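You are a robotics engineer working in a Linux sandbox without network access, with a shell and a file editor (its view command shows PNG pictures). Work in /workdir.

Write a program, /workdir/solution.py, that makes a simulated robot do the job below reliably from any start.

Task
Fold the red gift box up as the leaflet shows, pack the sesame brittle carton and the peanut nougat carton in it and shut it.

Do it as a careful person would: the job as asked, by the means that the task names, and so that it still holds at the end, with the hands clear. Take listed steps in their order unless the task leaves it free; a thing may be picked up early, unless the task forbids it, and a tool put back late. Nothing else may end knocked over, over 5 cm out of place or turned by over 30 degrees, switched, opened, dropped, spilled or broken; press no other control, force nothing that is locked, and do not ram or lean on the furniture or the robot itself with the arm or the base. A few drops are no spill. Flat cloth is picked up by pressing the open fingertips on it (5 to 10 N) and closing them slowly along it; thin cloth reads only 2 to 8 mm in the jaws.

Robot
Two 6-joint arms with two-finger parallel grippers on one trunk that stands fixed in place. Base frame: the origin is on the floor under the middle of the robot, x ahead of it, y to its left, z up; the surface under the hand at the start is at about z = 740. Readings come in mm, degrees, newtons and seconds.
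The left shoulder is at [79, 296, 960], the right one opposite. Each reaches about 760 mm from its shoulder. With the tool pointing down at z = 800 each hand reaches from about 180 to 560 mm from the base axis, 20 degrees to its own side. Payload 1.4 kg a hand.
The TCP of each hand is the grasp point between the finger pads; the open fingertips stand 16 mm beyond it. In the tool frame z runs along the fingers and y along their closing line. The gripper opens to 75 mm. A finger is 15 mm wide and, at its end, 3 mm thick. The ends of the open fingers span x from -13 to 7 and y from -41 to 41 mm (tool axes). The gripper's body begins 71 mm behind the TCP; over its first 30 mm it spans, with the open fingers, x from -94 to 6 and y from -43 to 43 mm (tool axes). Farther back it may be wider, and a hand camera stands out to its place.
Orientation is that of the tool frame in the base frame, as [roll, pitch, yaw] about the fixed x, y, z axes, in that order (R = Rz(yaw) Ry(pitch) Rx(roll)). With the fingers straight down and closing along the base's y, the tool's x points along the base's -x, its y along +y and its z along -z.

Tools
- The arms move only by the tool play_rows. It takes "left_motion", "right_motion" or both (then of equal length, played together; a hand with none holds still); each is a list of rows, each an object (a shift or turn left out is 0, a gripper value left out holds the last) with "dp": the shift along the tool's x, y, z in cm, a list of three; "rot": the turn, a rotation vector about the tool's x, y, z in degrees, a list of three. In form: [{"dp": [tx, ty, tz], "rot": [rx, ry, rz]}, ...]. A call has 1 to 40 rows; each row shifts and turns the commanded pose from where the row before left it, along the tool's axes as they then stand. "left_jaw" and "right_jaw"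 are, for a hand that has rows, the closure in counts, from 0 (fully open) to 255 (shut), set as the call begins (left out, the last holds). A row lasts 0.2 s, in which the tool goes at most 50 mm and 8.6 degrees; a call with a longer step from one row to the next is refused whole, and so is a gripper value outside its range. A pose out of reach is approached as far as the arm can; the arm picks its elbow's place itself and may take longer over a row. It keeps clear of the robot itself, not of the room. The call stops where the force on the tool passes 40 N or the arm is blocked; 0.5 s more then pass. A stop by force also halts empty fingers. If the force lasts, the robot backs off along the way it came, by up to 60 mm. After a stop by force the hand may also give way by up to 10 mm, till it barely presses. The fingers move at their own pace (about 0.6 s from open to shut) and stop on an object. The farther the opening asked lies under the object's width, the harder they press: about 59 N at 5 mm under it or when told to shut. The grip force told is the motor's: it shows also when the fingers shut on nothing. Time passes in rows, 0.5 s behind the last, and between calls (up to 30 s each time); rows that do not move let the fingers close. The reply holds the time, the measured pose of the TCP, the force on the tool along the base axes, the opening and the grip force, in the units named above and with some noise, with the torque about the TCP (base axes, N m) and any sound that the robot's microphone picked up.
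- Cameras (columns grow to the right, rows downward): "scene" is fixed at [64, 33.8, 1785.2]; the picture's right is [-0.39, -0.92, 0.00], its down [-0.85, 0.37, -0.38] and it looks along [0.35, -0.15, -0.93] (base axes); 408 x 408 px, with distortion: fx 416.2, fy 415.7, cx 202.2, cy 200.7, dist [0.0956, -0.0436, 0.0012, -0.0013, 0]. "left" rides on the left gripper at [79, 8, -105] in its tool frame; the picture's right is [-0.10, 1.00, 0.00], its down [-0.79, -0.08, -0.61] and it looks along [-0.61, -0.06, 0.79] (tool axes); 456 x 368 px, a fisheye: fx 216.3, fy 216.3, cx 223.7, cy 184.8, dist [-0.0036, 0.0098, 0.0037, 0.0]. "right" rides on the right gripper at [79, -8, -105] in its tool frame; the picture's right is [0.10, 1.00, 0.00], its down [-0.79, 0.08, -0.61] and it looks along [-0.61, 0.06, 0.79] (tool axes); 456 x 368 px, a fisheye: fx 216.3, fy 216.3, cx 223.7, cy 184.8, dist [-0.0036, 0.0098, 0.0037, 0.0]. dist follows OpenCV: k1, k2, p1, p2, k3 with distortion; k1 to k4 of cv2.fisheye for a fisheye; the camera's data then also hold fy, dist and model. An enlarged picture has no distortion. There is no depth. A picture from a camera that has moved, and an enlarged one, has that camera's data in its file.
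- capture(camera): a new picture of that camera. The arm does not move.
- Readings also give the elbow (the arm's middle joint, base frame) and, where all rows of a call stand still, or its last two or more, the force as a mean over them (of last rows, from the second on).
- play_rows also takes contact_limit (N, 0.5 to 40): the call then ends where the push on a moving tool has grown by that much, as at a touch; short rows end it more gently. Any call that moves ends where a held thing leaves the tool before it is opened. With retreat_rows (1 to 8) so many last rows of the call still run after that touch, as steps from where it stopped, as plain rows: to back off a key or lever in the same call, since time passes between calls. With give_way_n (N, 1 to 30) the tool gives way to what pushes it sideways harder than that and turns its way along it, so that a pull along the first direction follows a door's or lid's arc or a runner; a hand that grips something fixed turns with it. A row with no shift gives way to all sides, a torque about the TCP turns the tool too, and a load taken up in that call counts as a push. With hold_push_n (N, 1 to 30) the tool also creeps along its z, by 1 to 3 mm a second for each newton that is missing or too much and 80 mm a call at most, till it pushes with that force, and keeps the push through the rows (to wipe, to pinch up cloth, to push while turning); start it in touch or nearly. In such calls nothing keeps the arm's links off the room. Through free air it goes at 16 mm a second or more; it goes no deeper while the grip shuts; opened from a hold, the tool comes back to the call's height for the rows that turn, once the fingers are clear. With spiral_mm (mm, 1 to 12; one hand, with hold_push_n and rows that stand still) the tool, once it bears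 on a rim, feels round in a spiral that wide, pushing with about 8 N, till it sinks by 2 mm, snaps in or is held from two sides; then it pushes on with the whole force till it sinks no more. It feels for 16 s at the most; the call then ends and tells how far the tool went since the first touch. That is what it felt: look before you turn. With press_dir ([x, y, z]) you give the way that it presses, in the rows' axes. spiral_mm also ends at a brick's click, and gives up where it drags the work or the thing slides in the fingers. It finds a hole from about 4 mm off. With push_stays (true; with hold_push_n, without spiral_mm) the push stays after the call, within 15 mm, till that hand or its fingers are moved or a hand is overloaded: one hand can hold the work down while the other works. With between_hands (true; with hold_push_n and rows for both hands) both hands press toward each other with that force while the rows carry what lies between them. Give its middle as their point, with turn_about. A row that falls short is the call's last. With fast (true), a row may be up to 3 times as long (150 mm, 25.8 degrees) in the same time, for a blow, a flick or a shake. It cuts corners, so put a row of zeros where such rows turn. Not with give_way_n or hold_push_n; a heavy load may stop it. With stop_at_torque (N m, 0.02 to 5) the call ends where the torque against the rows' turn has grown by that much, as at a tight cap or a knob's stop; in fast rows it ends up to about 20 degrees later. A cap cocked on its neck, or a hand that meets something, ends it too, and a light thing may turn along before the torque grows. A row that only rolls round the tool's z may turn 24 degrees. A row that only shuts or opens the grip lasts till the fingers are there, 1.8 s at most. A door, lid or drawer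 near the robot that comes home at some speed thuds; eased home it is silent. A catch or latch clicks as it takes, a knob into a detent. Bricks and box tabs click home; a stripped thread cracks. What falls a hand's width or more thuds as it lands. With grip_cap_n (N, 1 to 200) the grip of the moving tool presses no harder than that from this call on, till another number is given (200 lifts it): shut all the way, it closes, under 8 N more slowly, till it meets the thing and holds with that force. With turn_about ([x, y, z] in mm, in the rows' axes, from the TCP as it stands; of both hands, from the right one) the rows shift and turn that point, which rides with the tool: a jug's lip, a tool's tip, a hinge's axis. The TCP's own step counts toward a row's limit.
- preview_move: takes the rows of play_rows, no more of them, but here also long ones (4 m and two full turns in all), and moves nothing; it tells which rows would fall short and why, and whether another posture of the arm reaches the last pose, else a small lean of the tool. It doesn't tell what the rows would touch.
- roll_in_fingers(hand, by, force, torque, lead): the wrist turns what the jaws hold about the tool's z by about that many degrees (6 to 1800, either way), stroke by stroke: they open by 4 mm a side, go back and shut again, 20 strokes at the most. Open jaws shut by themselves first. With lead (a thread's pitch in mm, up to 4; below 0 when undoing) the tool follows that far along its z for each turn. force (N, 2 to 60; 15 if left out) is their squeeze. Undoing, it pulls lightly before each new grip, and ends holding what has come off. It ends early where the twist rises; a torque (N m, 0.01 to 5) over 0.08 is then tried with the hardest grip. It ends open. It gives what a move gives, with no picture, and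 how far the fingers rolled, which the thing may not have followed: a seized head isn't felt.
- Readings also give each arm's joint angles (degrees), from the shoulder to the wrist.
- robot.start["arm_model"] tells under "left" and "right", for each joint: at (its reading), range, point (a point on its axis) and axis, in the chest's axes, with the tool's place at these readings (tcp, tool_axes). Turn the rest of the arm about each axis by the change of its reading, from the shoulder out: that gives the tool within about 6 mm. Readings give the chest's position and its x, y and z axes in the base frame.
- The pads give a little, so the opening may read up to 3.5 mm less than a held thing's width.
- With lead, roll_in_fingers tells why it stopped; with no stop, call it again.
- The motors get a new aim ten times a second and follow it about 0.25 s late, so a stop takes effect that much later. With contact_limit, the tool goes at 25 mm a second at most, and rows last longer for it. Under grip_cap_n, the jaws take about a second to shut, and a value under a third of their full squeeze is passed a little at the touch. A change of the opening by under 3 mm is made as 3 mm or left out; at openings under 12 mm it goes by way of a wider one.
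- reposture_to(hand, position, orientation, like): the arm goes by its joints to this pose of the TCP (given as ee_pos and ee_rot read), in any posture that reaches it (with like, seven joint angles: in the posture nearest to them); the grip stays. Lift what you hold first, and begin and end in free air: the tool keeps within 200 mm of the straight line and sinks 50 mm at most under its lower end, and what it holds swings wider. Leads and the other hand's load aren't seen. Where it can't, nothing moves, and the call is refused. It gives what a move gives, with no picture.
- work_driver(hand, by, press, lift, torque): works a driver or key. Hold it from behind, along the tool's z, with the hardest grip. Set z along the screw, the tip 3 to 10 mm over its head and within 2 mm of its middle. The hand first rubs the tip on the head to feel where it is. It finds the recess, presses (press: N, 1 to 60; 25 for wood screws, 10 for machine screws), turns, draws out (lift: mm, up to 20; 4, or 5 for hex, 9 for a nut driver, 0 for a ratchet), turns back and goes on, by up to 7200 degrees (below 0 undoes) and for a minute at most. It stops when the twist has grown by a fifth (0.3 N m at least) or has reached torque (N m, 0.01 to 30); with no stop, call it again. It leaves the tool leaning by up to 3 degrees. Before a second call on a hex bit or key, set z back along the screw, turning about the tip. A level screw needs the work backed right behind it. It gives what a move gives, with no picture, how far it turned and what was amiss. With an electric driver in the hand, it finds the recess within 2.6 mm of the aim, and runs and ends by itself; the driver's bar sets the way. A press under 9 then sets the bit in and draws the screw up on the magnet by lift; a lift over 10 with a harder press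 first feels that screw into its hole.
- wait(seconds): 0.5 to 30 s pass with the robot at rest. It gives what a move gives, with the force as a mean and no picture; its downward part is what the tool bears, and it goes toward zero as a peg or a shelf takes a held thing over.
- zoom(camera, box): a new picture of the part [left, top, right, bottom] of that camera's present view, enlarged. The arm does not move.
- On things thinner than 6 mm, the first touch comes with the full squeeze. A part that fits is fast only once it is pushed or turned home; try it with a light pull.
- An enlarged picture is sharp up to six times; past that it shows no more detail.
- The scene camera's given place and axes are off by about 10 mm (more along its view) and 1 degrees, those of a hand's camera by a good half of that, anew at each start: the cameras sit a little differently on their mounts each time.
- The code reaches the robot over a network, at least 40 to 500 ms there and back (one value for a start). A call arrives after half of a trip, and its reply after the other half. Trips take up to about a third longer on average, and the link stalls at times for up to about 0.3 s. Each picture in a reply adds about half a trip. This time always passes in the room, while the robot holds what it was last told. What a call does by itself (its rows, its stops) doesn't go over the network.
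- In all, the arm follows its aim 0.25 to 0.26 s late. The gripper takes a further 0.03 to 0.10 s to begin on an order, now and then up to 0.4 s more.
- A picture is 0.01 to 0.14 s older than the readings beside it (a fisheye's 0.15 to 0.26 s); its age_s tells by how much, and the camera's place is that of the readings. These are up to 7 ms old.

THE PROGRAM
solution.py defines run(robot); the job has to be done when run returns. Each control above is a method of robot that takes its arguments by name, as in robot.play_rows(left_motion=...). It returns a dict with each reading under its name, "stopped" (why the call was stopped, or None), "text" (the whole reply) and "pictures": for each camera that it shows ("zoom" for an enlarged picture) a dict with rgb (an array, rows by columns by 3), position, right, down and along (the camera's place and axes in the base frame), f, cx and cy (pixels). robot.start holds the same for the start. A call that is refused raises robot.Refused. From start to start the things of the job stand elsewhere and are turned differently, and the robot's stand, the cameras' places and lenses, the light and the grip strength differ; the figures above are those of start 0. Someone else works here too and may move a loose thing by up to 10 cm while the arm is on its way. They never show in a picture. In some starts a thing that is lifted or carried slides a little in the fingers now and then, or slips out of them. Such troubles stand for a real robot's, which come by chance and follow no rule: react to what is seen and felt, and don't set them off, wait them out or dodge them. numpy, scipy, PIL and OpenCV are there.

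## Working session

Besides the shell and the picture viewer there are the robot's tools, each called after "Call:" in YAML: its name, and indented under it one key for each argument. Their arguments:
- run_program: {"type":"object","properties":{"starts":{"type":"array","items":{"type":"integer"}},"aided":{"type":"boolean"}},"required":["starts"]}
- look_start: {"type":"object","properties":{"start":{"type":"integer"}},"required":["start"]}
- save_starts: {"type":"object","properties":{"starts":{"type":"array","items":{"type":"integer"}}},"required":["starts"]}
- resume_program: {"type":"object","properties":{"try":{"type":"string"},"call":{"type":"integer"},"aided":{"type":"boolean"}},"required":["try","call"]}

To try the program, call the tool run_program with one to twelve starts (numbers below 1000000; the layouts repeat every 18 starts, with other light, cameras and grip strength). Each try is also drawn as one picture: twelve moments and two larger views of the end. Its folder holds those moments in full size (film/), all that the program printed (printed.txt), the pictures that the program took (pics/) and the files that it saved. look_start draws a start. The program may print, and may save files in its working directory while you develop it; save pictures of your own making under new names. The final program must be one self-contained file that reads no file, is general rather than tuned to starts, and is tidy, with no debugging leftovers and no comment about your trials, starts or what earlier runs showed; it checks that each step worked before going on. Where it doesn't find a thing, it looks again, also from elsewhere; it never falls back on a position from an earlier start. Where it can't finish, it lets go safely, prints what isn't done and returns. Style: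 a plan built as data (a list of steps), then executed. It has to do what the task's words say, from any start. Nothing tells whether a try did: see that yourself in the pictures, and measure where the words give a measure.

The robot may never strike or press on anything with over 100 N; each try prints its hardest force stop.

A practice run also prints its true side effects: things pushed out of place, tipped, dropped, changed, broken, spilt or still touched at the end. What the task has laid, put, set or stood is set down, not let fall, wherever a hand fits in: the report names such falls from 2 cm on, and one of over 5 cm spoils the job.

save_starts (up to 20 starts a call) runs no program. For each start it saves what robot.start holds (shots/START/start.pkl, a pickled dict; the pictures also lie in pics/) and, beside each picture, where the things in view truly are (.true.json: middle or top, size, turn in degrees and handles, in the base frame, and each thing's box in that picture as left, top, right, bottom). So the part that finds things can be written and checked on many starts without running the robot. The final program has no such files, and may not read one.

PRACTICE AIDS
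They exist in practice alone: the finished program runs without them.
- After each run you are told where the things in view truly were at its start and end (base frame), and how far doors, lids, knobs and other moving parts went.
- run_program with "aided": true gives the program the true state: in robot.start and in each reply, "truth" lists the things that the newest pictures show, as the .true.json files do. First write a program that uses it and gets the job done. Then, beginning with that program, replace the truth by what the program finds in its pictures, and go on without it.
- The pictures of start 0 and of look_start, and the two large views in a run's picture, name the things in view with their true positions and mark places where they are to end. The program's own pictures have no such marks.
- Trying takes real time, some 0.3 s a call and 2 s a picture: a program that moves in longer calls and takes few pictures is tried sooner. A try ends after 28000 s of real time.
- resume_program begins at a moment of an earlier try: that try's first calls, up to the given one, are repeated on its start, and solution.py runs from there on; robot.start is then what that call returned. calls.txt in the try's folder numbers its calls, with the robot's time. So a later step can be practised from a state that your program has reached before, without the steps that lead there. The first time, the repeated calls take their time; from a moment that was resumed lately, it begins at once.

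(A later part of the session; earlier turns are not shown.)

View /workdir/pics/m1.png

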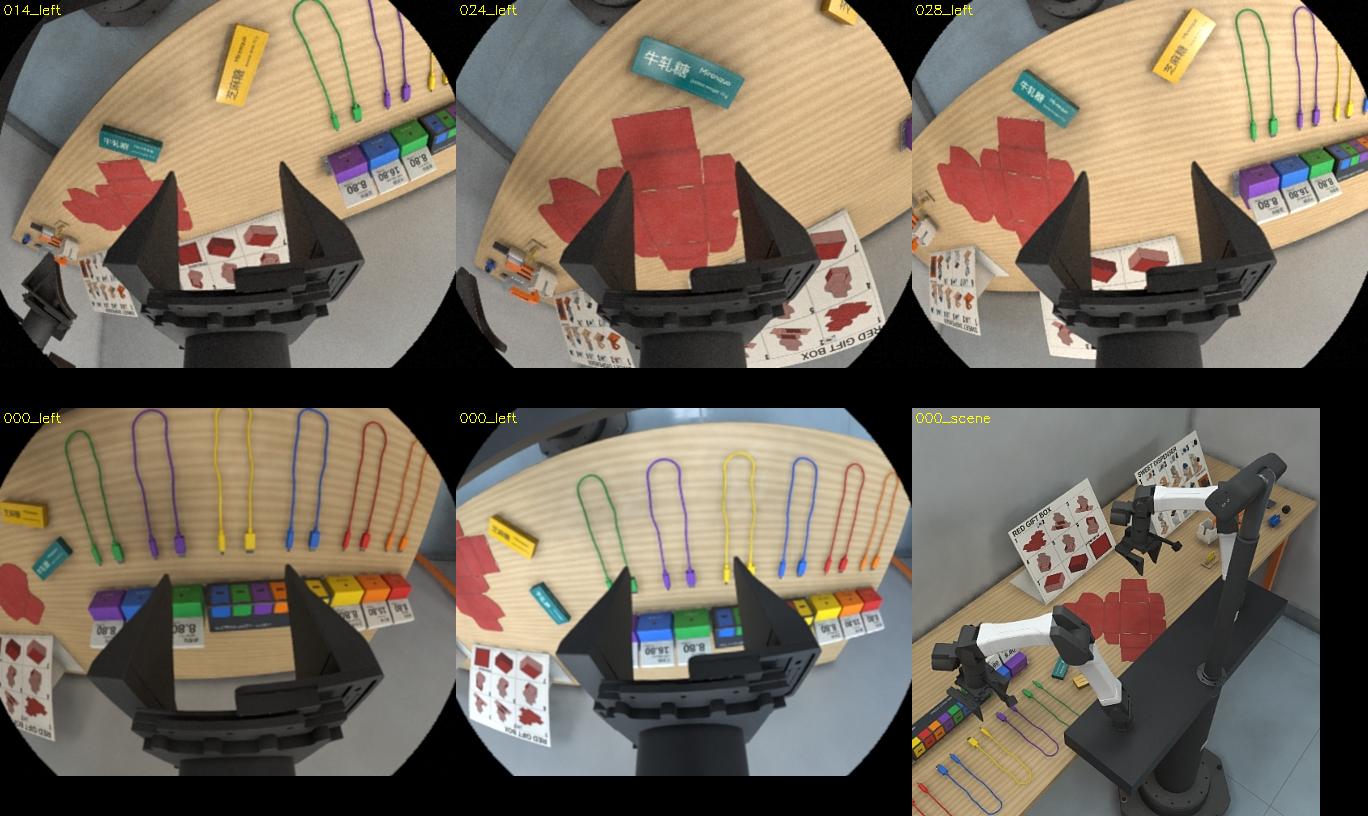

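```bash
cd /workdir && wc -l src/* && cat src/j_job.py
```

```text
   62 src/a_head.py
  130 src/b_blank.py
  149 src/c_view.py
   98 src/d_arm.py
  146 src/e_belief.py
  223 src/f_rig.py
  155 src/g_find.py
  157 src/h_pose.py
  427 src/i_bench.py
  323 src/j_job.py
   70 src/y_plan.py
    8 src/z_run.py
 1948 total
# ---------------------------------------------------------------- folding and packing

def springs_back_to(angle):
    """Where a crease comes to rest that was bent this far."""
    return 0.6 * (angle - 13)


class Job(Bench):
    """The steps of the leaflet. Each begins and ends with both hands watching the box."""

    def __init__(self, robot):
        super().__init__(robot)
        self.arms_known = False
        self.locked = set()         # sides whose tabs have clicked home

    def calibrate(self):
        self.learn_arms()
        self.arms_known = True

    def pin(self, hand, pose, force=19):
        """Presses the flat card to the table with this force."""
        self.go({hand: [backed_off(pose, 70), backed_off(pose, 9)]}, jaws={hand: 75})
        self.go({hand: [pose, pushing(pose, -force * UP)]}, speed=20)

    def unpin(self, hand, pose):
        self.go({hand: [pose, backed_off(pose, 80)]}, speed=100)

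    def bend(self, hand, pose, angles, force, most):
        """Pushes a crease through these angles, as hard as it takes to keep up; returns the angle reached."""
        for angle in angles:
            waypoint, way = pose(angle), (pose(angle + 1) - pose(angle - 1))[:3] / 2
            for _ in range(3):
                self.go({hand: [pushing(waypoint, force * unit(way))]}, speed=50)
                lag = (waypoint[:3] - self.rig.felt(hand, waypoint[9:])) @ unit(way)
                force = np.clip(force + np.clip(0.12 * lag, -1, 1.2), 0, most)
                if lag < 5:
                    break
        return angle - lag / np.linalg.norm(way)

    def prise(self, hand, fold, crease, edge, heading, lean, top, press, grip):
        """Squeezes a flat panel between its crease and its free edge, and tips it up to the angle top."""
        rig, crease, edge = self.rig, vec(crease, 0), vec(edge, 0)
        out, width = unit(edge - crease), np.linalg.norm(edge - crease)
        finger, wide = crease - 11 * out, width + 16

        def pose(*arguments, **options):
            return spanning(finger, out, heading, lean, *arguments, **options)

        self.go({other(hand): [ASIDE]}, self.stand())
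        self.go({hand: [shifted(pose(wide), z=50)]}, jaws={hand: wide}, rest=1, grip_cap_n=200)
        self.check_unmoved(hand)
        start, tilt = max(0, self.angle(fold)), 0
        self.go({hand: [shifted(pose(wide), z=8)]}, speed=60)
        finger = finger - rig.off(hand, pose(wide))
        self.go({hand: [pose(wide, share=0.5), pose(wide, 0, 7, 0.4)]}, speed=22)
        span = width * cos(start) - 2
        self.go({hand: [pose(wide, 0, 7, 0.4)]}, jaws={hand: span}, rest=3)
        finger = finger + rig.off(hand, pose(span))
        self.go({hand: [pose(span, 0, press, 0.75)]}, speed=40)
        self.go({hand: [pose(span, 0, press, 0.75)]}, jaws={hand: 0}, grip_cap_n=grip, rest=5)
        for number, ahead in enumerate(np.linspace(0, top - start, int((top - start) / 15) + 2)[1:]):
            if rig.opening(hand) < min(span, width * cos(start)) - 8:
                break
            span, tilt = rig.opening(hand), ahead
            self.go({hand: [pose(span, tilt, press)]}, jaws={hand: 1 - number % 2}, grip_cap_n=grip, speed=40)
        self.go({hand: [pose(75, tilt, press / 2)]}, jaws={hand: 75}, grip_cap_n=200, rest=2)
        self.go({hand: [pose(75, tilt), backed_off(pose(75, tilt), 25), shifted(pose(75), z=90)]})
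        return {fold: springs_back_to(start + tilt)}

    def lift_front_wall(self):
        return self.prise('right', 'front', (-24, -53.5), (-24, -111.8), 0, 12, 52, 18, 10)

    def lift_wing(self):
        self.go({'right': [BESIDE_LID]})
        expected = self.prise('right', 'right wing', (70, 174), (119.7, 174), -90, 34, 38, 14, 7)
        self.go({'right': [BESIDE_LID]})
        return expected

    def pinch_flat_wing(self):
        """Slips a finger under the wing of the flat lid, turns the wing up and takes it."""
        axes = tool(*lid_lift(0, 0, 45)[3:6])

        def lower_finger(at, back=0.0, force=(0, 0, 0)):
            return aim_axes(at, axes, force, vec(1, -12, 15.5 - back))

        self.pin('left', ON_LID, 12)
        self.go({'right': [BESIDE_LID, lower_finger((130, 166, 40))]}, jaws={'right': 24}, rest=1)
        self.check_unmoved('right')
        self.go({'right': [lower_finger((126, 166, 9))]}, speed=60)
        self.go({'right': [lower_finger((125, 166, 2.5), 0, (0, 0, -1)), lower_finger((112, 166, 2.5), 0, (-3, 0, -1))]}, speed=20)
        path = [lower_finger(folded(wing=wing).place('right wing', (119.7, 166, 0)), back)
                for wing, back in ((20, 7), (30, 9), (40, 12), (46, 16))]
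        deep = aim_axes(folded(wing=46).place('right wing', (98, 166, 0)), axes, point=vec(0, -12, 8))
        self.go({'right': path + [deep]}, speed=40)
        self.pinch({'right': lid_lift(0, 0, 45)}, eased=6, speed=20)
        self.unpin('left', ON_LID)
        self.pin('left', ON_SIDE_WALL)

    def raise_back_wall(self):
        """Lifts the lid by its wing and so bends the back wall well past upright, for it springs back."""
        if self.angle('back') < 10:
            self.pinch_flat_wing()
        else:
            self.pin('left', ON_SIDE_WALL)
            self.check_unmoved('right')
            pose = lid_lift(self.angle('back'), self.angle('lid'), self.angle('right wing'))
            self.go({'right': [backed_off(pose, 50), pose]}, jaws={'right': 30}, speed=80)
            self.pinch({'right': pose}, eased=6)
        self.go({'right': [lid_lift(back, lid, wing, 1) for back, lid, wing in
                           ((15, 5, 45), (30, 9, 45), (45, 11, 45), (60, 13, 45), (75, 15, 42))
                           if back > min(self.angle('back'), 70)]}, speed=40)
        self.pinch({'right': lid_lift(75, 15, 42, 1)})
        reached = self.bend('right', lid_push, (85, 97, 109, 121, 132, 143, 153, 161), 3.5, 12)
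        self.rig.call('wait', seconds=25)
        self.go({'right': [lid_lift(125, -33, 18), lid_lift(105, -24, 20), lid_lift(92, -18, 22)]}, speed=40)
        self.rig.jaws({'right': 30})
        self.go({'right': [backed_off(lid_lift(92, -18, 22), 55)]})
        self.unpin('left', ON_SIDE_WALL)
        ears = min(0, 1.4 * (143 - reached))
        return {'back': springs_back_to(reached) + 3, 'lid': -20, 'right wing': 23, 'left back ear': ears, 'right back ear': ears}

    def raise_front_wall(self):
        self.pin('left', ON_SIDE_WALL)
        self.check_unmoved('right')
        self.go({'right': [aim(at, 0, (10, -25)) for at in ((60, -122, 100), (30, -121, 40), (30, -119, 9))]}, jaws={'right': 0})
        self.go({'right': [aim((30, -107, 9), 0, (10, -25))] + [front_push(a) for a in range(35, 111, 15)]}, speed=50)
        reached = self.bend('right', front_push, (125, 138, 148), 3.2, 9)
        self.rig.call('wait', seconds=25)
        self.go({'right': [backed_off(front_push(a), 0) for a in (120, 100, 75)] + [aim((40, -80, 110), 0, (10, -25))]}, speed=80)
        self.unpin('left', ON_SIDE_WALL)
        return {'front': springs_back_to(reached) + 10}

    def fold_ear(self, hand, wall):
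        def push(angle):
            return ear_push(wall, angle)

        way = 1 if wall == 'front' else -1
        self.pin(other(hand), ON_SIDE_WALL)
        self.check_unmoved(hand)
        first = -5 if wall == 'front' else -25
        behind, after = backed_off(shifted(push(first), y=-20 * way), 0), backed_off(push(72), 0)
        over, clear = ((30, 0, 55), (35, 0, 55)) if wall == 'front' else ((50, -5, 45), (50, -25, 50))
        self.go({hand: [shifted(behind, *over), behind]}, jaws={hand: 0})
        self.go({hand: [push(angle) for angle in np.linspace(first, 112, 7)]}, speed=50)
        reached = self.bend(hand, push, (131, 149, 164), 1.2, 3)
        self.go({hand: [backed_off(push(angle), 0) for angle in (140, 112, 92)] + [after, shifted(after, *clear)]}, speed=70)
        self.unpin(other(hand), ON_SIDE_WALL)
        return {f'{hand} {wall} ear': springs_back_to(reached) - 4, wall: self.angle(wall) - 7}

    def raise_side_wall(self, side):
        """One hand tips the box by its front wall, so that the other gets under the side wall."""
        def low(x, z):
            return aim((x, -18, z), -90, (47, -18))

        holder = other(side)
        self.pinch_front_wall(holder)
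        self.look([side], drift=4, expect={'front': 90})
        self.go({side: [low(225, 70), low(212, 14)], holder: [wall_pinch(tilt=7)]}, jaws={side: 0}, rest=1)
        self.go({side: [low(182, 14)]}, speed=60)
        self.go({side: [side_push(25, 3, 0.3)], holder: [wall_pinch()]}, speed=40)
        self.go({side: [side_push(a, a / 9, 0.6) for a in (40, 55, 70, 80, 92)] + [side_push(90, 35, 1)]}, speed=60, rest=10)
        path = [side_push(a, 10, 0) for a in (80, 60, 40)]
        self.go({side: path + [shifted(path[-1], 35, 0, 25), aim((200, -50, 170), -30, (15, -10))]}, speed=80)
        self.free_front_wall(holder)
        return {side + ' outer': 47, side + ' top': 4, side + ' inner': 4, 'front': 82}

    def straighten_back_wall(self, hand):
        """Pulls the back wall upright by its ear, which else stands too high for the side wall to go over it."""
        back, ear = self.angle('back'), self.angle(hand + ' back ear')
        taken, pulled = ear_pinch(back, ear), ear_pinch(91, 96, (0, -0.3, -1))
        self.go({hand: [shifted(taken, 0, -25, 50), taken]}, jaws={hand: 26})
        self.pinch({hand: taken}, eased=20)
        self.go({hand: [ear_pinch(back, 96), pulled]}, speed=30, rest=1, may_slide=True)
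        self.rig.jaws({hand: 26})
        self.go({hand: [shifted(backed_off(pulled, 0), 0, -25, 50)]})
        self.watch([hand])
        self.look([hand], expect={'back': 88, hand + ' outer': self.angle(hand + ' outer')})

    def press_tabs_home(self, side, grip):
        """Holds the doubled side wall lightly and draws the fingers down it, till its tabs click."""
        rig, clicks = self.rig, self.rig.clicks
        for closure in range(3):
            self.go({side: [side_squeeze(force=1)]}, jaws={side: closure}, grip_cap_n=200, speed=30, rest=4, may_slide=True)
            if rig.opening(side) < 6.7 and rig.reading[side + '_grip_force'] > 30:
                break
        height = rig.felt(side)[2]
        for force in (2, *grip + vec(4, 8, 11, 14, 17, 20)):
            if rig.clicks == clicks and rig.felt(side)[2] > 8:
                self.go({side: [side_squeeze(z=height, force=force)]}, jaws={side: 0}, grip_cap_n=grip, speed=30, rest=3, may_slide=True)
        if rig.clicks > clicks:
            self.locked.add(side)
            self.belief.fix({f'{side} {part}': 89.5 for part in ('outer', 'top', 'inner', 'front ear', 'back ear')})
            self.belief.fix({'front': 89.5, 'back': 88.5})
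        here = side_squeeze(z=rig.felt(side)[2])
        self.go({side: [here]}, may_slide=True)
        self.go({side: [here]}, jaws={side: 24 if side in self.locked else 16}, rest=4, grip_cap_n=200)

    def roll_over(self, side):
        """Rolls the inner wall over into the box, which leaves the fingers astride both walls."""
        outer = self.angle(side + ' outer')
        inner = outer + self.angle(side + ' top') + self.angle(side + ' inner')
        if inner > 245:
            return self.go({side: [shifted(side_squeeze(72, 95), y=-20), side_squeeze(72)]}, jaws={side: 36}, speed=80)
        start = shifted(side_roll(inner - 4, outer - 4), x=14)
        self.go({side: [shifted(start, 15, 0, 60), start]}, jaws={side: 50})
        self.go({side: [side_roll(a, min(90, a - inner + outer - 2), 0.8)
                        for a in np.linspace(inner + 2, max(120, inner + 45), 4)]}, speed=60, rest=1)
        self.bend(side, side_roll, [a for a in (140, 160, 180, 200, 218) if a > min(inner + 45, 210)], 1.2, 5)
        self.go({side: [side_squeeze(68, 26, 2), side_squeeze(68, force=3)]}, jaws={side: 26}, speed=40, may_slide=True)

    def lock_side_wall(self, side):
        """One hand holds the front wall upright while the other doubles the side wall over the ears."""
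        holder = other(side)
        self.pinch_front_wall(holder)
        self.look([side], drift=4, expect={'front': 90})
        if self.angle('back') < 85 and self.angle(side + ' inner') < 30:
            self.straighten_back_wall(side)
        self.roll_over(side)
        for grip in (7, 10, 13):
            self.press_tabs_home(side, grip)
            if side in self.locked:
                break
            self.go({side: [side_squeeze(force=-3)]}, speed=30, may_slide=True)
        self.go({side: [shifted(side_squeeze(z=95), y=-20)]}, jaws={side: 24 if side in self.locked else 40}, may_slide=True)
        self.free_front_wall(holder)
        if side not in self.locked:
            raise Setback('the tabs did not click')

    def pack(self, name):
        """Lays a carton in the box: the first along the back wall, the second before it."""
        if name in self.packed:
            return
        y, tilt = (-23, 8) if self.packed else (26, -17)
        hand, lean = self.ways_to_pack(self.cartons[name][0])[0]
        size = self.take(name, hand, lean)

        def over(x, y, z, tilt=0.0):
            waypoint = aim_axes((x, y, z), turn((1, 0, 0), -tilt) @ tool(0, lean, 0), point=HELD)
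            return in_room(hand, waypoint, self.belief.pose)

        lay = self.carried[1]
        out, behind, _ = self.belief.to_box(lay[:3])
        path = [over(215, behind - 40, CARRY_HEIGHT)] * int(abs(out) < 200 and behind > 80) + [over(215, -10, 45)]
        self.carry(name, size, [vec(waypoint[:3], lay[3:]) for waypoint in path] + [over(205, -25, 92)], rest=1)
        self.check_unmoved(other(hand))
        self.carry(name, size, [over(0, 0, 92), over(0, 0.8 * y, 72, tilt), over(0, y, 45, tilt)], speed=90)
        self.set_down(name, size, over(0, y, CARD + 1 + 9 * cos(tilt) + 20 * abs(sin(tilt)), tilt),
                      [over(0, 0.8 * y, 45, tilt), over(0, 0.4 * y, 70, tilt / 2), over(0, -5, 105)])

    def fold_wings(self):
        """Each hand bends its wing past square, in turn, while the other steadies the lid."""
        def both(right, left, **options):
            self.go({'right': right, 'left': left}, **options)

        def at(wing, lid=-12):
            return wing_pinch(lid, wing, 1)

        taken = {hand: wing_pinch(self.angle('lid'), self.angle(hand + ' wing')) for hand in HANDS}
        self.go({hand: [backed_off(pose, 50), pose] for hand, pose in taken.items()}, jaws=dict.fromkeys(HANDS, 30), speed=80, rest=1)
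        self.pinch(taken)
        both([at(25, -20), at(45)], [at(25, -20), at(45)], speed=70)
        both([at(45)], [at(wing) for wing in (65, 85, 108)], speed=70, rest=25)
        both([at(wing) for wing in (45, 45, 65, 85, 108)], [at(80), at(55)], speed=70, rest=25)
        both([at(80, -3), at(55, -3)], [at(55, -3)], speed=70)
        last = wing_pinch(-3, 55)
        both([last], [last], jaws=dict.fromkeys(HANDS, 30), rest=3)
        both([backed_off(last, 50)], [backed_off(last, 50)])
        return {'left wing': 55, 'right wing': 55, 'lid': -17}

    def fold_tuck(self):
        """The left hand holds the box while the right one leans the lid back and bends the tuck well past square."""
        self.pinch_front_wall('left')
        self.look(['right'], drift=4)
        taken = tuck_pinch(self.angle('lid'), self.angle('tuck'))
        self.go({'right': [shifted(taken, 80, -30, 0), shifted(taken, x=42), taken]}, jaws={'right': 30}, speed=100, rest=1)
        self.pinch({'right': taken})
        self.go({'right': [tuck_pinch(*key) for key in ((-10, 30), (-18, 60, 1), (-30, 90, 2), (-43, 112, 2), (-58, 130, 3))
                           if key[1] > self.angle('tuck')]}, speed=60)
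        self.rig.call('wait', seconds=25)
        last = tuck_pinch(-2, 68)
        self.go({'right': [tuck_pinch(-28, 92), last]}, speed=60)
        self.go({'right': [last]}, jaws={'right': 30}, rest=3)
        self.go({'right': [shifted(last, x=45), shifted(last, 110, -30, 0)]})
        self.free_front_wall('left')
        return {'tuck': 70, 'lid': -17, 'right wing': 50}

    def enter_wings(self):
        """Both hands press the wings in and lower the lid till the wings are between the side walls."""
        def both(path, **options):
            self.go(dict.fromkeys(HANDS, path), **options)

        lid = min(self.angle('lid'), 20)
        both([lid_corner(lid, 75, 8, 25), lid_corner(lid, 42, 8), lid_corner(lid, 30, 4)], jaws=dict.fromkeys(HANDS, 50), speed=80, rest=1)
        path = [lid_corner(lid + 3, 18, 1, force=(-0.3, -0.5, -0.5))]
        path += [lid_corner(angle, out, force=(-0.7, -0.5, -0.5)) for angle, out in ((lid + 8, 8), (0, 0), (15, 0), (30, 0)) if angle > lid + 4]
        both(path + [lid_corner(angle, up=4, force=(-0.6, -0.6, -1)) for angle in (45, 58)], speed=50, rest=1)
        both([lid_corner(58, 12, up=4, force=(0, 0, -0.7))], speed=40, rest=20)
        both([lid_corner(58, 12, 10, 4), lid_corner(58, 20, 25, 4), lid_corner(58, 100, 25, 4)], speed=50)
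        return {'lid': 35, 'left wing': 87, 'right wing': 87, 'tuck': self.angle('tuck')}

    def shut_lid(self):
        """Squeezes the tuck under, leads it in behind the front wall and presses the lid down."""
        def grip(lid, tuck, force=0.0):
            pose = ridge_grip(lid, tuck, min(lid + tuck / 2 - 90, 40), force)
            self.go({'right': [pose]}, jaws={'right': ridge_span(tuck)}, speed=40, rest=1)

        lid, tuck = self.angle('lid'), self.angle('tuck')
        self.go({'left': [ASIDE]})
        path = [ridge_grip(angle, tuck, -4) for angle in (lid - 14, lid, (lid + 54) / 2, 54)]
        self.go({'right': [shifted(path[0], 90, 0, 10), path[0]]}, jaws={'right': ridge_span(tuck)}, speed=100, grip_cap_n=200)
        self.go({'right': path[1:]}, speed=50, rest=1)
        for angle in (84, 96, 106, 116, 126, 136):
            grip(54, angle, np.interp(angle, [80, 126], [0, 1.5]))
        for lid, tuck in ((62, 136), (69, 136), (69, 120)):
            grip(lid, tuck, 1.5)
        opening = ridge_span(120) + 8
        self.rig.jaws({'right': opening})
        self.go({'right': [lid_press(69, opening, 1)]}, speed=40)
        self.go({'right': [lid_press(80, opening, 2), lid_press(90, opening, 3)]}, speed=30, rest=5)
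        self.go({'right': [shifted(lid_press(90, opening), z=50)]})
        return {'lid': 88, 'tuck': 90}
```

```bash
cd /workdir && cat src/i_bench.py
```

```text
# ---------------------------------------------------------------- looking, carrying and shifting

HELD = TIP - [0, 0, 2]      # the point of the tool that is in the middle of a carton
LEANS = (14, 26, 2, 36, -10, -22)       # with which a carton may be taken; only those above 0 fit into the box
CARRY_HEIGHT = 38


def other(hand):
    return HANDS[hand == 'left']


class Bench:
    """The table with the box and the cartons on it, as the hands see and shift them."""

    def __init__(self, robot):
        self.rig = Rig(robot)
        self.belief, self.go = self.rig.belief, self.rig.go
        self.table = None
        self.cartons = {}           # name: pose and size, of those that have been found
        self.packed = set()         # cartons that have been seen to lie in the box
        self.carried = None         # the hand that holds a carton and where it took it
        self.shots = []             # those of the last look
        self.loose = []             # creases that the step under way may have left at any angle
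        self.moved = 0.0            # how far the box was from where the last look expected it
        self.belief.mean[Belief.BOX] = 350, 0, -90

    def angle(self, fold):
        return self.belief.angle(fold)

    def stand(self):
        """A frame at the box, as far as both hands can comfortably follow it."""
        x, y, yaw = self.belief.pose
        return vec(np.clip(x, 280, 420), np.clip(y, -70, 50), np.clip(wrap(yaw + 90), -12, 12) - 90)

    # ------------------------------------------------------------ looking

    def views(self, poses):
        """A shot from each of these poses with each hand."""
        shots = []
        for pose in poses:
            self.watch(pose=pose)
            for hand in HANDS:
                shots.append(self.rig.shot(hand))
                self.rig.learn_fingers(shots[-1])
        return shots

    def survey(self):
        """Finds the flat blank, maps the table and finds the cartons."""
        shots = self.views(SURVEY)
        self.belief.put_in_room(shots)
        self.belief.mean[Belief.BOX] = seek_box(shots, self.belief.shape, (400, -70), 160, range(0, 360, 15))
        self.belief.loosen(15)
        if np.median([self.belief.fit(shot) for shot in shots]) < 0.6:
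            raise Setback('the blank was not found')
        shots += self.learn_arms() + self.views([OUTWARD])
        self.belief.put_in_room(shots)
        self.table = Table(shots)
        for name in CARTONS:
            self.find_carton(name, shots)
            pose, size = self.cartons[name]
            self.table.free |= self.table.layer(placed(cuboid(size + [36, 36, 0]), pose))

    def learn_arms(self):
        """Shows the flat blank to each hand from several sides, which tells how its arm truly stands."""
        shots, frame = [], self.stand()
        for hand in HANDS:
            self.go({other(hand): [ASIDE]}, frame, jaws={other(hand): 75})
            for pose in CLOSE_VIEWS:
                self.go({hand: [pose]}, frame, rest=1)
                shots += self.look([hand], drift=0.2)
                self.rig.learn_fingers(shots[-1])
        self.watch()
        return shots

    def watch(self, hands=HANDS, pose=WATCH):
        self.go({hand: [pose] for hand in hands}, self.stand(), jaws=dict.fromkeys(hands, 75), rest=2, roughly=True)
        for hand in hands:
            self.rig.start_afresh(hand)

    def look(self, hands=HANDS, drift=2.0, expect=None):
        """Learns how the box stands from new pictures; expect has the likely angles of creases just bent.

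        If the box is not about where and as it should be, it is sought.
        """
        belief = self.belief
        for fold, angle in (expect or {}).items():
            if belief.free[FOLDS.index(fold)]:
                belief.assume(fold, angle, 10)
        shots = self.shots = [self.rig.shot(hand) for hand in hands]
        before, expected = belief.pose, belief.save()
        share = match_box(belief, shots, drift)
        if share < 0.8:
            first = belief.save()
            belief.restore(expected)
            belief.put_in_room(shots)
            belief.mean[Belief.BOX] = seek_box(shots, belief.shape, before, 110, before[2] + np.arange(-45, 46, 15))
            self.doubt_creases()
            second = match_box(belief, shots, 10)
            if max(share, second) < 0.6:
                belief.restore(expected)
                raise Setback('the box does not look as it should')
            if second < share + 0.04:
                belief.restore(first)
        self.moved = np.abs(belief.pose - before).max()
        return shots

    def doubt_creases(self):
        for fold in self.loose:
            if self.belief.free[FOLDS.index(fold)]:
                self.belief.assume(fold, self.angle(fold), 25)

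    def check_unmoved(self, hand):
        """A last look before the hand touches the box."""
        self.look([hand], drift=4)
        if self.moved > 20:
            raise Setback('the box has moved')

    def find_box(self):
        """Looks at the box anew, trusting little of what was believed, and from elsewhere if need be."""
        for pose in (WATCH, OTHER_WATCH, *SURVEY):
            self.watch(pose=pose)
            self.doubt_creases()
            try:
                return self.look(drift=10)
            except Setback:
                continue
        raise Setback('the box was not found')

    def find_carton(self, name, shots=()):
        """Finds a carton in these shots, or else in new ones from above."""
        self.cartons.pop(name, None)
        for poses in ((), SURVEY, (OUTWARD, OTHER_WATCH)):
            shots = self.views(poses) if poses else shots
            self.belief.put_in_room(shots)
            found = seek_carton(shots, name, self.table)
            if found:
                self.cartons[name] = found
                x, y, _ = self.belief.to_box(vec(found[0][:2], TABLE))
                if abs(x) < 35 and abs(y) < 42 and self.angle('left inner') > 80:
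                    self.packed.add(name)
                return
        raise Setback(f'the {name} carton was not found')

    def check_cartons(self):
        """Seeks each loose carton that is lost or that the last look showed somewhere else."""
        self.belief.put_in_room(self.shots)
        seen = {name: seek_carton(self.shots, name, self.table) for name in self.cartons.keys() - self.packed}
        for name in sorted(set(CARTONS) - self.packed):
            if name not in seen or seen[name] and np.linalg.norm((seen[name][0] - self.cartons[name][0])[:2]) > 35:
                self.find_carton(name)

    # ------------------------------------------------------------ letting go

    def withdraw(self):
        """Sets down what is carried, lets go of the card and takes both hands up."""
        rig = self.rig
        if self.carried and rig.opening(self.carried[0]) > 10:
            hand, taken = self.carried
            self.attempt(rig.move, {hand: [shifted(taken, z=90), shifted(taken, z=12)]})
            self.attempt(rig.move, {hand: [taken]}, speed=20)
        self.carried = None
        low = {hand: rig.present(hand) for hand in HANDS if rig.present(hand)[2] < TABLE + 145}
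        if low:
            self.attempt(rig.move, {hand: [backed_off(w, 0)] for hand, w in low.items()}, rest=3, grip_cap_n=200,
                         jaws={hand: min(75, rig.opening(hand) + 20) for hand in low})
        for hand, waypoint in low.items():
            away = backed_off(waypoint, 50)
            self.attempt(rig.move, {hand: [away]}, speed=50)
            self.attempt(rig.move, {hand: [shifted(rig.present(hand), z=max(0, TABLE + 160 - rig.present(hand)[2]))]})

    @staticmethod
    def attempt(move, *arguments, **options):
        """Makes a move that may well fall short."""
        try:
            move(*arguments, roughly=True, **options)
        except Setback as setback:
            print('while letting go:', setback)

    # ------------------------------------------------------------ the cartons

    def grasp(self, hand, pose, height, lean):
        """The waypoint, in the room, of a hand that has a carton by its long sides, leaning toward its camera.

        Far from its shoulder the hand also leans a little across the carton.
        """
        easiest = self.rig.natural(hand, pose) + (-10 if hand == 'left' else 10)
        heading = easiest + wrap(pose[2] - easiest, 180)
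        along, across = turn(UP, heading)[:2, :2].T
        home = self.rig.arms[hand].points[0][:2] - pose[:2]
        side_lean = np.interp(np.linalg.norm(home), [450, 510], [0, 9]) * (unit(home) @ across)
        return aim(vec(pose[:2], TABLE + height), heading, lean * along + side_lean * across, point=HELD)

    def stretch(self, hand, places):
        """How far these places are from a hand's shoulder; inf for those well over on the other hand's side."""
        distance = np.linalg.norm(places[..., :2] - self.rig.arms[hand].points[0][:2], axis=-1)
        return np.where(places[..., 1] * (1 if hand == 'right' else -1) < 110, distance, np.inf)

    def ease_at(self, pose, hand, lean):
        """The ease with which a hand takes or leaves a carton at this pose."""
        if self.stretch(hand, pose) > 620:
            return -50
        return self.rig.ease(hand, [self.grasp(hand, pose, height, lean) for height in (9, 50, 110)], 62)

    def ways_to_take(self, pose, hands=HANDS, leans=LEANS, least=0):
        """Each hand and lean with which a carton at this pose can be taken, the easiest first."""
        ease = {way: self.ease_at(pose, *way) for way in product(hands, leans)}
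        return sorted((way for way in ease if ease[way] > least), key=lambda way: -min(ease[way], 8))

    def ways_to_pack(self, pose, least=0):
        return self.ways_to_take(pose, ['left' if pose[1] > 0 else 'right'], [lean for lean in LEANS if lean > 0], least)

    def take(self, name, hand, lean):
        """Comes down on a carton, looking as it goes, and lifts it a little; returns its size as it lay."""
        rig, height = self.rig, 110
        self.go({other(hand): [ASIDE]}, self.stand())
        self.go({hand: [shifted(ASIDE, x=-30, z=-40)]}, self.stand())
        for _ in range(5):
            before = self.cartons.pop(name)[0]
            rig.move({hand: [self.grasp(hand, before, height, lean)]}, jaws={hand: 62}, rest=2, grip_cap_n=20)
            shots = [rig.shot(hand)]
            self.belief.put_in_room(shots)
            found = seek_carton(shots, name, self.table)
            if not found:
                raise Setback(f'the {name} carton is not where it was')
            pose, size = self.cartons[name] = found
            near = np.linalg.norm(pose[:2] - before[:2]) < 12 and abs(wrap(pose[2] - before[2], 180)) < 10
            if near and height < 110:
                break
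            height = 50 if near else 110
        else:
            raise Setback(f'the {name} carton does not lie still')
        taken = self.grasp(hand, pose, 9, lean)
        rig.move({hand: [shifted(taken, z=28)]})
        rig.move({hand: [taken]}, speed=40, rest=1)
        del self.cartons[name]
        rig.jaws({hand: 0}, grip_cap_n=20)
        if not size[1] - 6 < rig.opening(hand) < size[1] + 3:
            raise Setback(f'the fingers missed the {name} carton')
        self.carried = hand, taken
        self.carry(name, size, [shifted(taken, z=CARRY_HEIGHT - 9)])
        return size

    def carry(self, name, size, path, **options):
        hand = self.carried[0]
        self.rig.move({hand: path}, **options)
        if self.rig.opening(hand) < size[1] - 6:
            raise Setback(f'the {name} carton has slipped out')

    def set_down(self, name, size, down, away):
        """Lowers the carried carton to a waypoint, lets go, leaves by a path and sees where it lies."""
        hand = self.carried[0]
        self.carry(name, size, [shifted(down, z=8)], speed=60)
        self.carry(name, size, [pushing(down, (0, 0, 0.5))], speed=20, rest=1)
        self.carried = None
        self.rig.move({hand: [down]}, jaws={hand: size[1] + 8}, rest=3)
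        self.rig.move({hand: away}, speed=80, rest=1)
        self.rig.jaws({hand: 75})
        self.find_carton(name, [self.rig.shot(hand)])

    def parking(self, name, taken):
        """A hand, its lean and a free place for a carton that is off the taken cells, or None."""
        table, start = self.table, self.cartons[name][0]
        things = 1 - table.free | table.layer([points for key, (pose, size) in self.cartons.items() if key != name
                                               for points in placed(cuboid(size), pose)])
        raised = table.clearance(table.layer([points for points in placed(self.belief.shape.rings(), self.belief.pose)
                                              if points[:, 2].max() > TABLE + 25]))
        cells = np.argwhere(table.free)
        places = table.CORNER + table.CELL * cells[(cells % 2 == 0).all(1)]
        poses = np.vstack([np.c_[places, np.full(len(places), yaw)] for yaw in (0, 30, 60, 90, 120, 150)])
        outline = np.array([(x, y) for x in np.linspace(-56, 56, 9) for y in (-20, 0, 20)])
        along = np.c_[cos(poses[:, 2]), sin(poses[:, 2])]
        points = poses[:, None, :2] + outline[:, :1] * along[:, None] + outline[:, 1:] * along[:, None, ::-1] * [-1, 1]
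        from_things = (table.read(table.clearance(things), points) - 8 - 14 * (np.abs(outline[:, 0]) < 30)).min(1)
        from_box = table.read(table.clearance(taken), points).min(1) - 8
        gaps = table.read(raised, np.linspace(start[:2], poses[:, :2], 12))
        ways = self.ways_to_take(start) or self.ways_to_take(start, least=-8)
        if not ways:
            raise Setback(f'the {name} carton is out of reach')
        stretch = np.min([self.stretch(hand, poses) for hand in {hand for hand, _ in ways}], 0)
        fit = (np.minimum(from_things, from_box) >= 0) & (gaps.min(0) > np.minimum(gaps[0] - 4, 65)) & (stretch < 580)
        merit = np.minimum(from_things, 20) / 2 + np.minimum(from_box, 24) / 2 - np.maximum(stretch - 480, 0) / 8
        merit -= np.linalg.norm(poses[:, :2] - start[:2], axis=1) / 50
        for _ in range(150):
            if not fit.any():
                break
            pose = poses[np.argmax(np.where(fit, merit, -np.inf))]
            way = next((way for way in ways if self.ease_at(pose, *way) > 3), None)
            if way and self.ways_to_pack(pose, 3):
                return *way, pose
            fit &= (np.abs(poses - pose) > 20).any(1)
        return None

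    def clear(self, needed, wanted):
        """Puts the cartons off the cells that are needed now and, where there is room, off those wanted later."""
        self.check_cartons()
        for name in sorted(self.cartons.keys() - self.packed, key=lambda name: -abs(self.cartons[name][0][1])):
            pose, size = self.cartons[name]
            under = self.table.layer(placed(cuboid(size), pose))
            must_go = (under & needed).any() or not self.ways_to_pack(pose)
            parking = self.parking(name, needed | wanted) if must_go or (under & wanted).any() else None
            if must_go and not parking:
                parking = self.parking(name, needed)
                if not parking:
                    raise Setback(f'there is no room for the {name} carton')
            if parking:
                self.park(name, *parking)

    def park(self, name, hand, lean, pose):
        size, down = self.take(name, hand, lean), self.grasp(hand, pose, 9, lean)
        self.carry(name, size, [shifted(down, z=CARRY_HEIGHT - 9)])
        self.set_down(name, size, down, [shifted(down, z=100)])
        self.go({hand: [shifted(ASIDE, x=-30, z=-40)]}, self.stand())
        self.watch()
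        self.look(drift=4)

    # ------------------------------------------------------------ the box's place

    def work_pose(self, place):
        """The box's pose at a place, as far as the table has room."""
        outline = np.vstack(placed(place.shape.rings(), vec(0, 0, place.yaw)))
        farthest = self.table.back - outline[:, 0].max() - 12
        return vec(max(self.table.front + place.inset, min(place.x, farthest)), 0, place.yaw)

    def work_room(self, place, pose):
        """The cells that the box and the hands need at a place, with the box at this pose."""
        hands = [np.array([(x0, y0, 0), (x1, y0, 0), (x1, y1, 0), (x0, y1, 0)]) for x0, x1, y0, y1 in place.hand_room]
        return self.table.layer(placed(place.shape.rings() + hands, pose))

    def route(self, goal):
        """Poses by which the box gets to a goal: to its depth and square first, then sideways."""
        pose = self.belief.pose
        swing = wrap(goal[2] - pose[2])
        strokes = int(np.ceil(abs(swing) / 45)) * (abs(swing) > 12)
        turns = [vec(goal[0], pose[1], pose[2] + swing * k / strokes) for k in range(1, strokes + 1)]
        return [pose] + turns + [vec(goal[:2], pose[2] + swing)]

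    def arrange(self, places):
        """Brings the box to the first of these places and clears the room for it, and for the others if it can."""
        place, goal = places[0], self.work_pose(places[0])
        wanted = np.any([self.work_room(later, self.work_pose(later)) for later in places], 0)
        for _ in range(9):
            if (np.abs(wrap(self.belief.pose - goal)) < place.slack * vec(1, 1.5, 1 / 3)).all():
                return self.clear(self.work_room(place, self.belief.pose), wanted)
            route, rings = self.route(goal), self.belief.shape.rings()
            poses = [pose for a, b in zip(route, route[1:]) for pose in np.linspace(a, b, 12)]
            swept = self.table.layer([points for pose in poses for points in placed(rings, pose)])
            self.clear(cv2.dilate(swept, np.ones((3, 3))), wanted)
            if np.abs(self.belief.pose - route[0]).max() < 10:
                (self.drag if self.angle('left outer') + self.angle('right outer') < 15 else self.pull)(route[1])
                self.belief.mean[Belief.BOX] = route[1]
                self.watch()
                self.look(drift=10)
        raise Setback('the box did not come to its place')

    def drag_track(self, hand, goal, ahead, lean_out):
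        """The waypoints of a hand that slides the blank to a pose; it touches so far ahead and leans so much more away."""
        start, side = self.belief.pose, 1 if hand == 'left' else -1
        swing = goal[2] - start[2]
        if self.angle('back') > 15:
            spot = turn(UP, start[2]) @ vec(-178 * side, -15, 0)
        elif max(self.angle('front'), self.angle('right wing')) > 4:
            spot = turn(UP, start[2] + np.clip(wrap(-90 - swing / 2 - start[2]), -22, 22)) @ vec(-100 * side, 0, 0)
        else:
            spot = turn(UP, -swing / 2) @ vec(ahead, 92 * side, 0)
        track = []
        for t in np.linspace(0, 1, int(abs(swing) / 8) + 3):
            at = vec((start + t * (goal - start))[:2], TABLE + 0.6) + turn(UP, swing * t) @ spot
            stretch = np.linalg.norm((at - self.rig.arms[hand].points[0])[:2])
            heading, lean = 180 - 80 * side, (lean_out - np.interp(stretch, [400, 660], [0, 30]), 28 * side)
            track.append(aim(at, heading, lean, point=lowest(heading, lean)))
        return track

    def drag(self, goal, press=3.5):
        """Slides the blank to a pose under the fingertips of both hands."""
        def ease(hand, track):
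            return min(4, rig.ease(hand, [track[0], shifted(track[0], z=45), shifted(track[0], z=100), track[-1]], 75))

        rig, touch, slide = self.rig, {}, {}
        for hand in HANDS:
            tracks = [self.drag_track(hand, goal, *way) for way in ((0, 0), (25, 0), (45, 0), (45, 12), (-25, -5), (-45, -10))]
            touch[hand] = max(tracks, key=partial(ease, hand))
            ways = np.diff(touch[hand], axis=0)[:, :3]
            ways /= np.maximum(np.linalg.norm(ways, axis=1, keepdims=True), 3)
            slide[hand] = [pushing(w, 0.55 * (press + 1) * way - press * UP) for w, way in zip(touch[hand][1:], ways)]
        rig.move({hand: [shifted(touch[hand][0], z=100), shifted(touch[hand][0], z=45)] for hand in HANDS}, rest=2,
                 jaws=dict.fromkeys(HANDS, 0), grip_cap_n=200)
        self.look(drift=4)
        if self.moved > 12:
            raise Setback('the box has moved')
        rig.move({hand: [shifted(touch[hand][0], z=9)] for hand in HANDS}, speed=80)
        rig.move({hand: [touch[hand][0], pushing(touch[hand][0], -press * UP)] for hand in HANDS}, speed=20)
        rig.move({hand: slide[hand] + [pushing(touch[hand][-1], -press * UP)] for hand in HANDS}, speed=50)
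        rig.move({hand: [shifted(touch[hand][-1], z=z) for z in (10, 100)] for hand in HANDS})

    def pinch(self, poses, eased=None, **options):
        """Shuts the fingers of each hand at its waypoint and feels that they have card between them.

        Their first touch comes with the full squeeze; then it is eased to this force, if one is given.
        """
        self.go({hand: [pose] for hand, pose in poses.items()}, jaws=dict.fromkeys(poses, 0), rest=5, grip_cap_n=200, **options)
        for hand in poses:
            if not 0.5 < self.rig.opening(hand) < 5:
                raise Setback(f'the {hand} fingers missed the card')
        if eased:
            self.rig.jaws(dict.fromkeys(poses, 0), grip_cap_n=eased)

    def pinch_front_wall(self, hand):
        """Takes the front wall between the fingers, which also sets it upright."""
        y = -53.5 - 40 * cos(self.angle('front'))
        self.go({hand: [wall_pinch(y, 100)]}, jaws={hand: 40})
        self.go({hand: [wall_pinch(y)]}, speed=80)
        self.pinch({hand: wall_pinch()}, speed=25)

    def free_front_wall(self, hand):
        self.go({hand: [wall_pinch()]}, jaws={hand: 40}, rest=2)
        self.go({hand: [wall_pinch(z=105)]})
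        self.watch([hand])

    def pull(self, goal):
        """Moves the half-folded box to a pose by its front wall."""
        hand = 'right' if self.belief.pose[1] < 40 else 'left'
        self.pinch_front_wall(hand)
        self.go({hand: [pushing(wall_pinch(z=39), 0.3 * UP)]}, goal, speed=40)
        self.belief.mean[Belief.BOX] = goal
        self.free_front_wall(hand)
```

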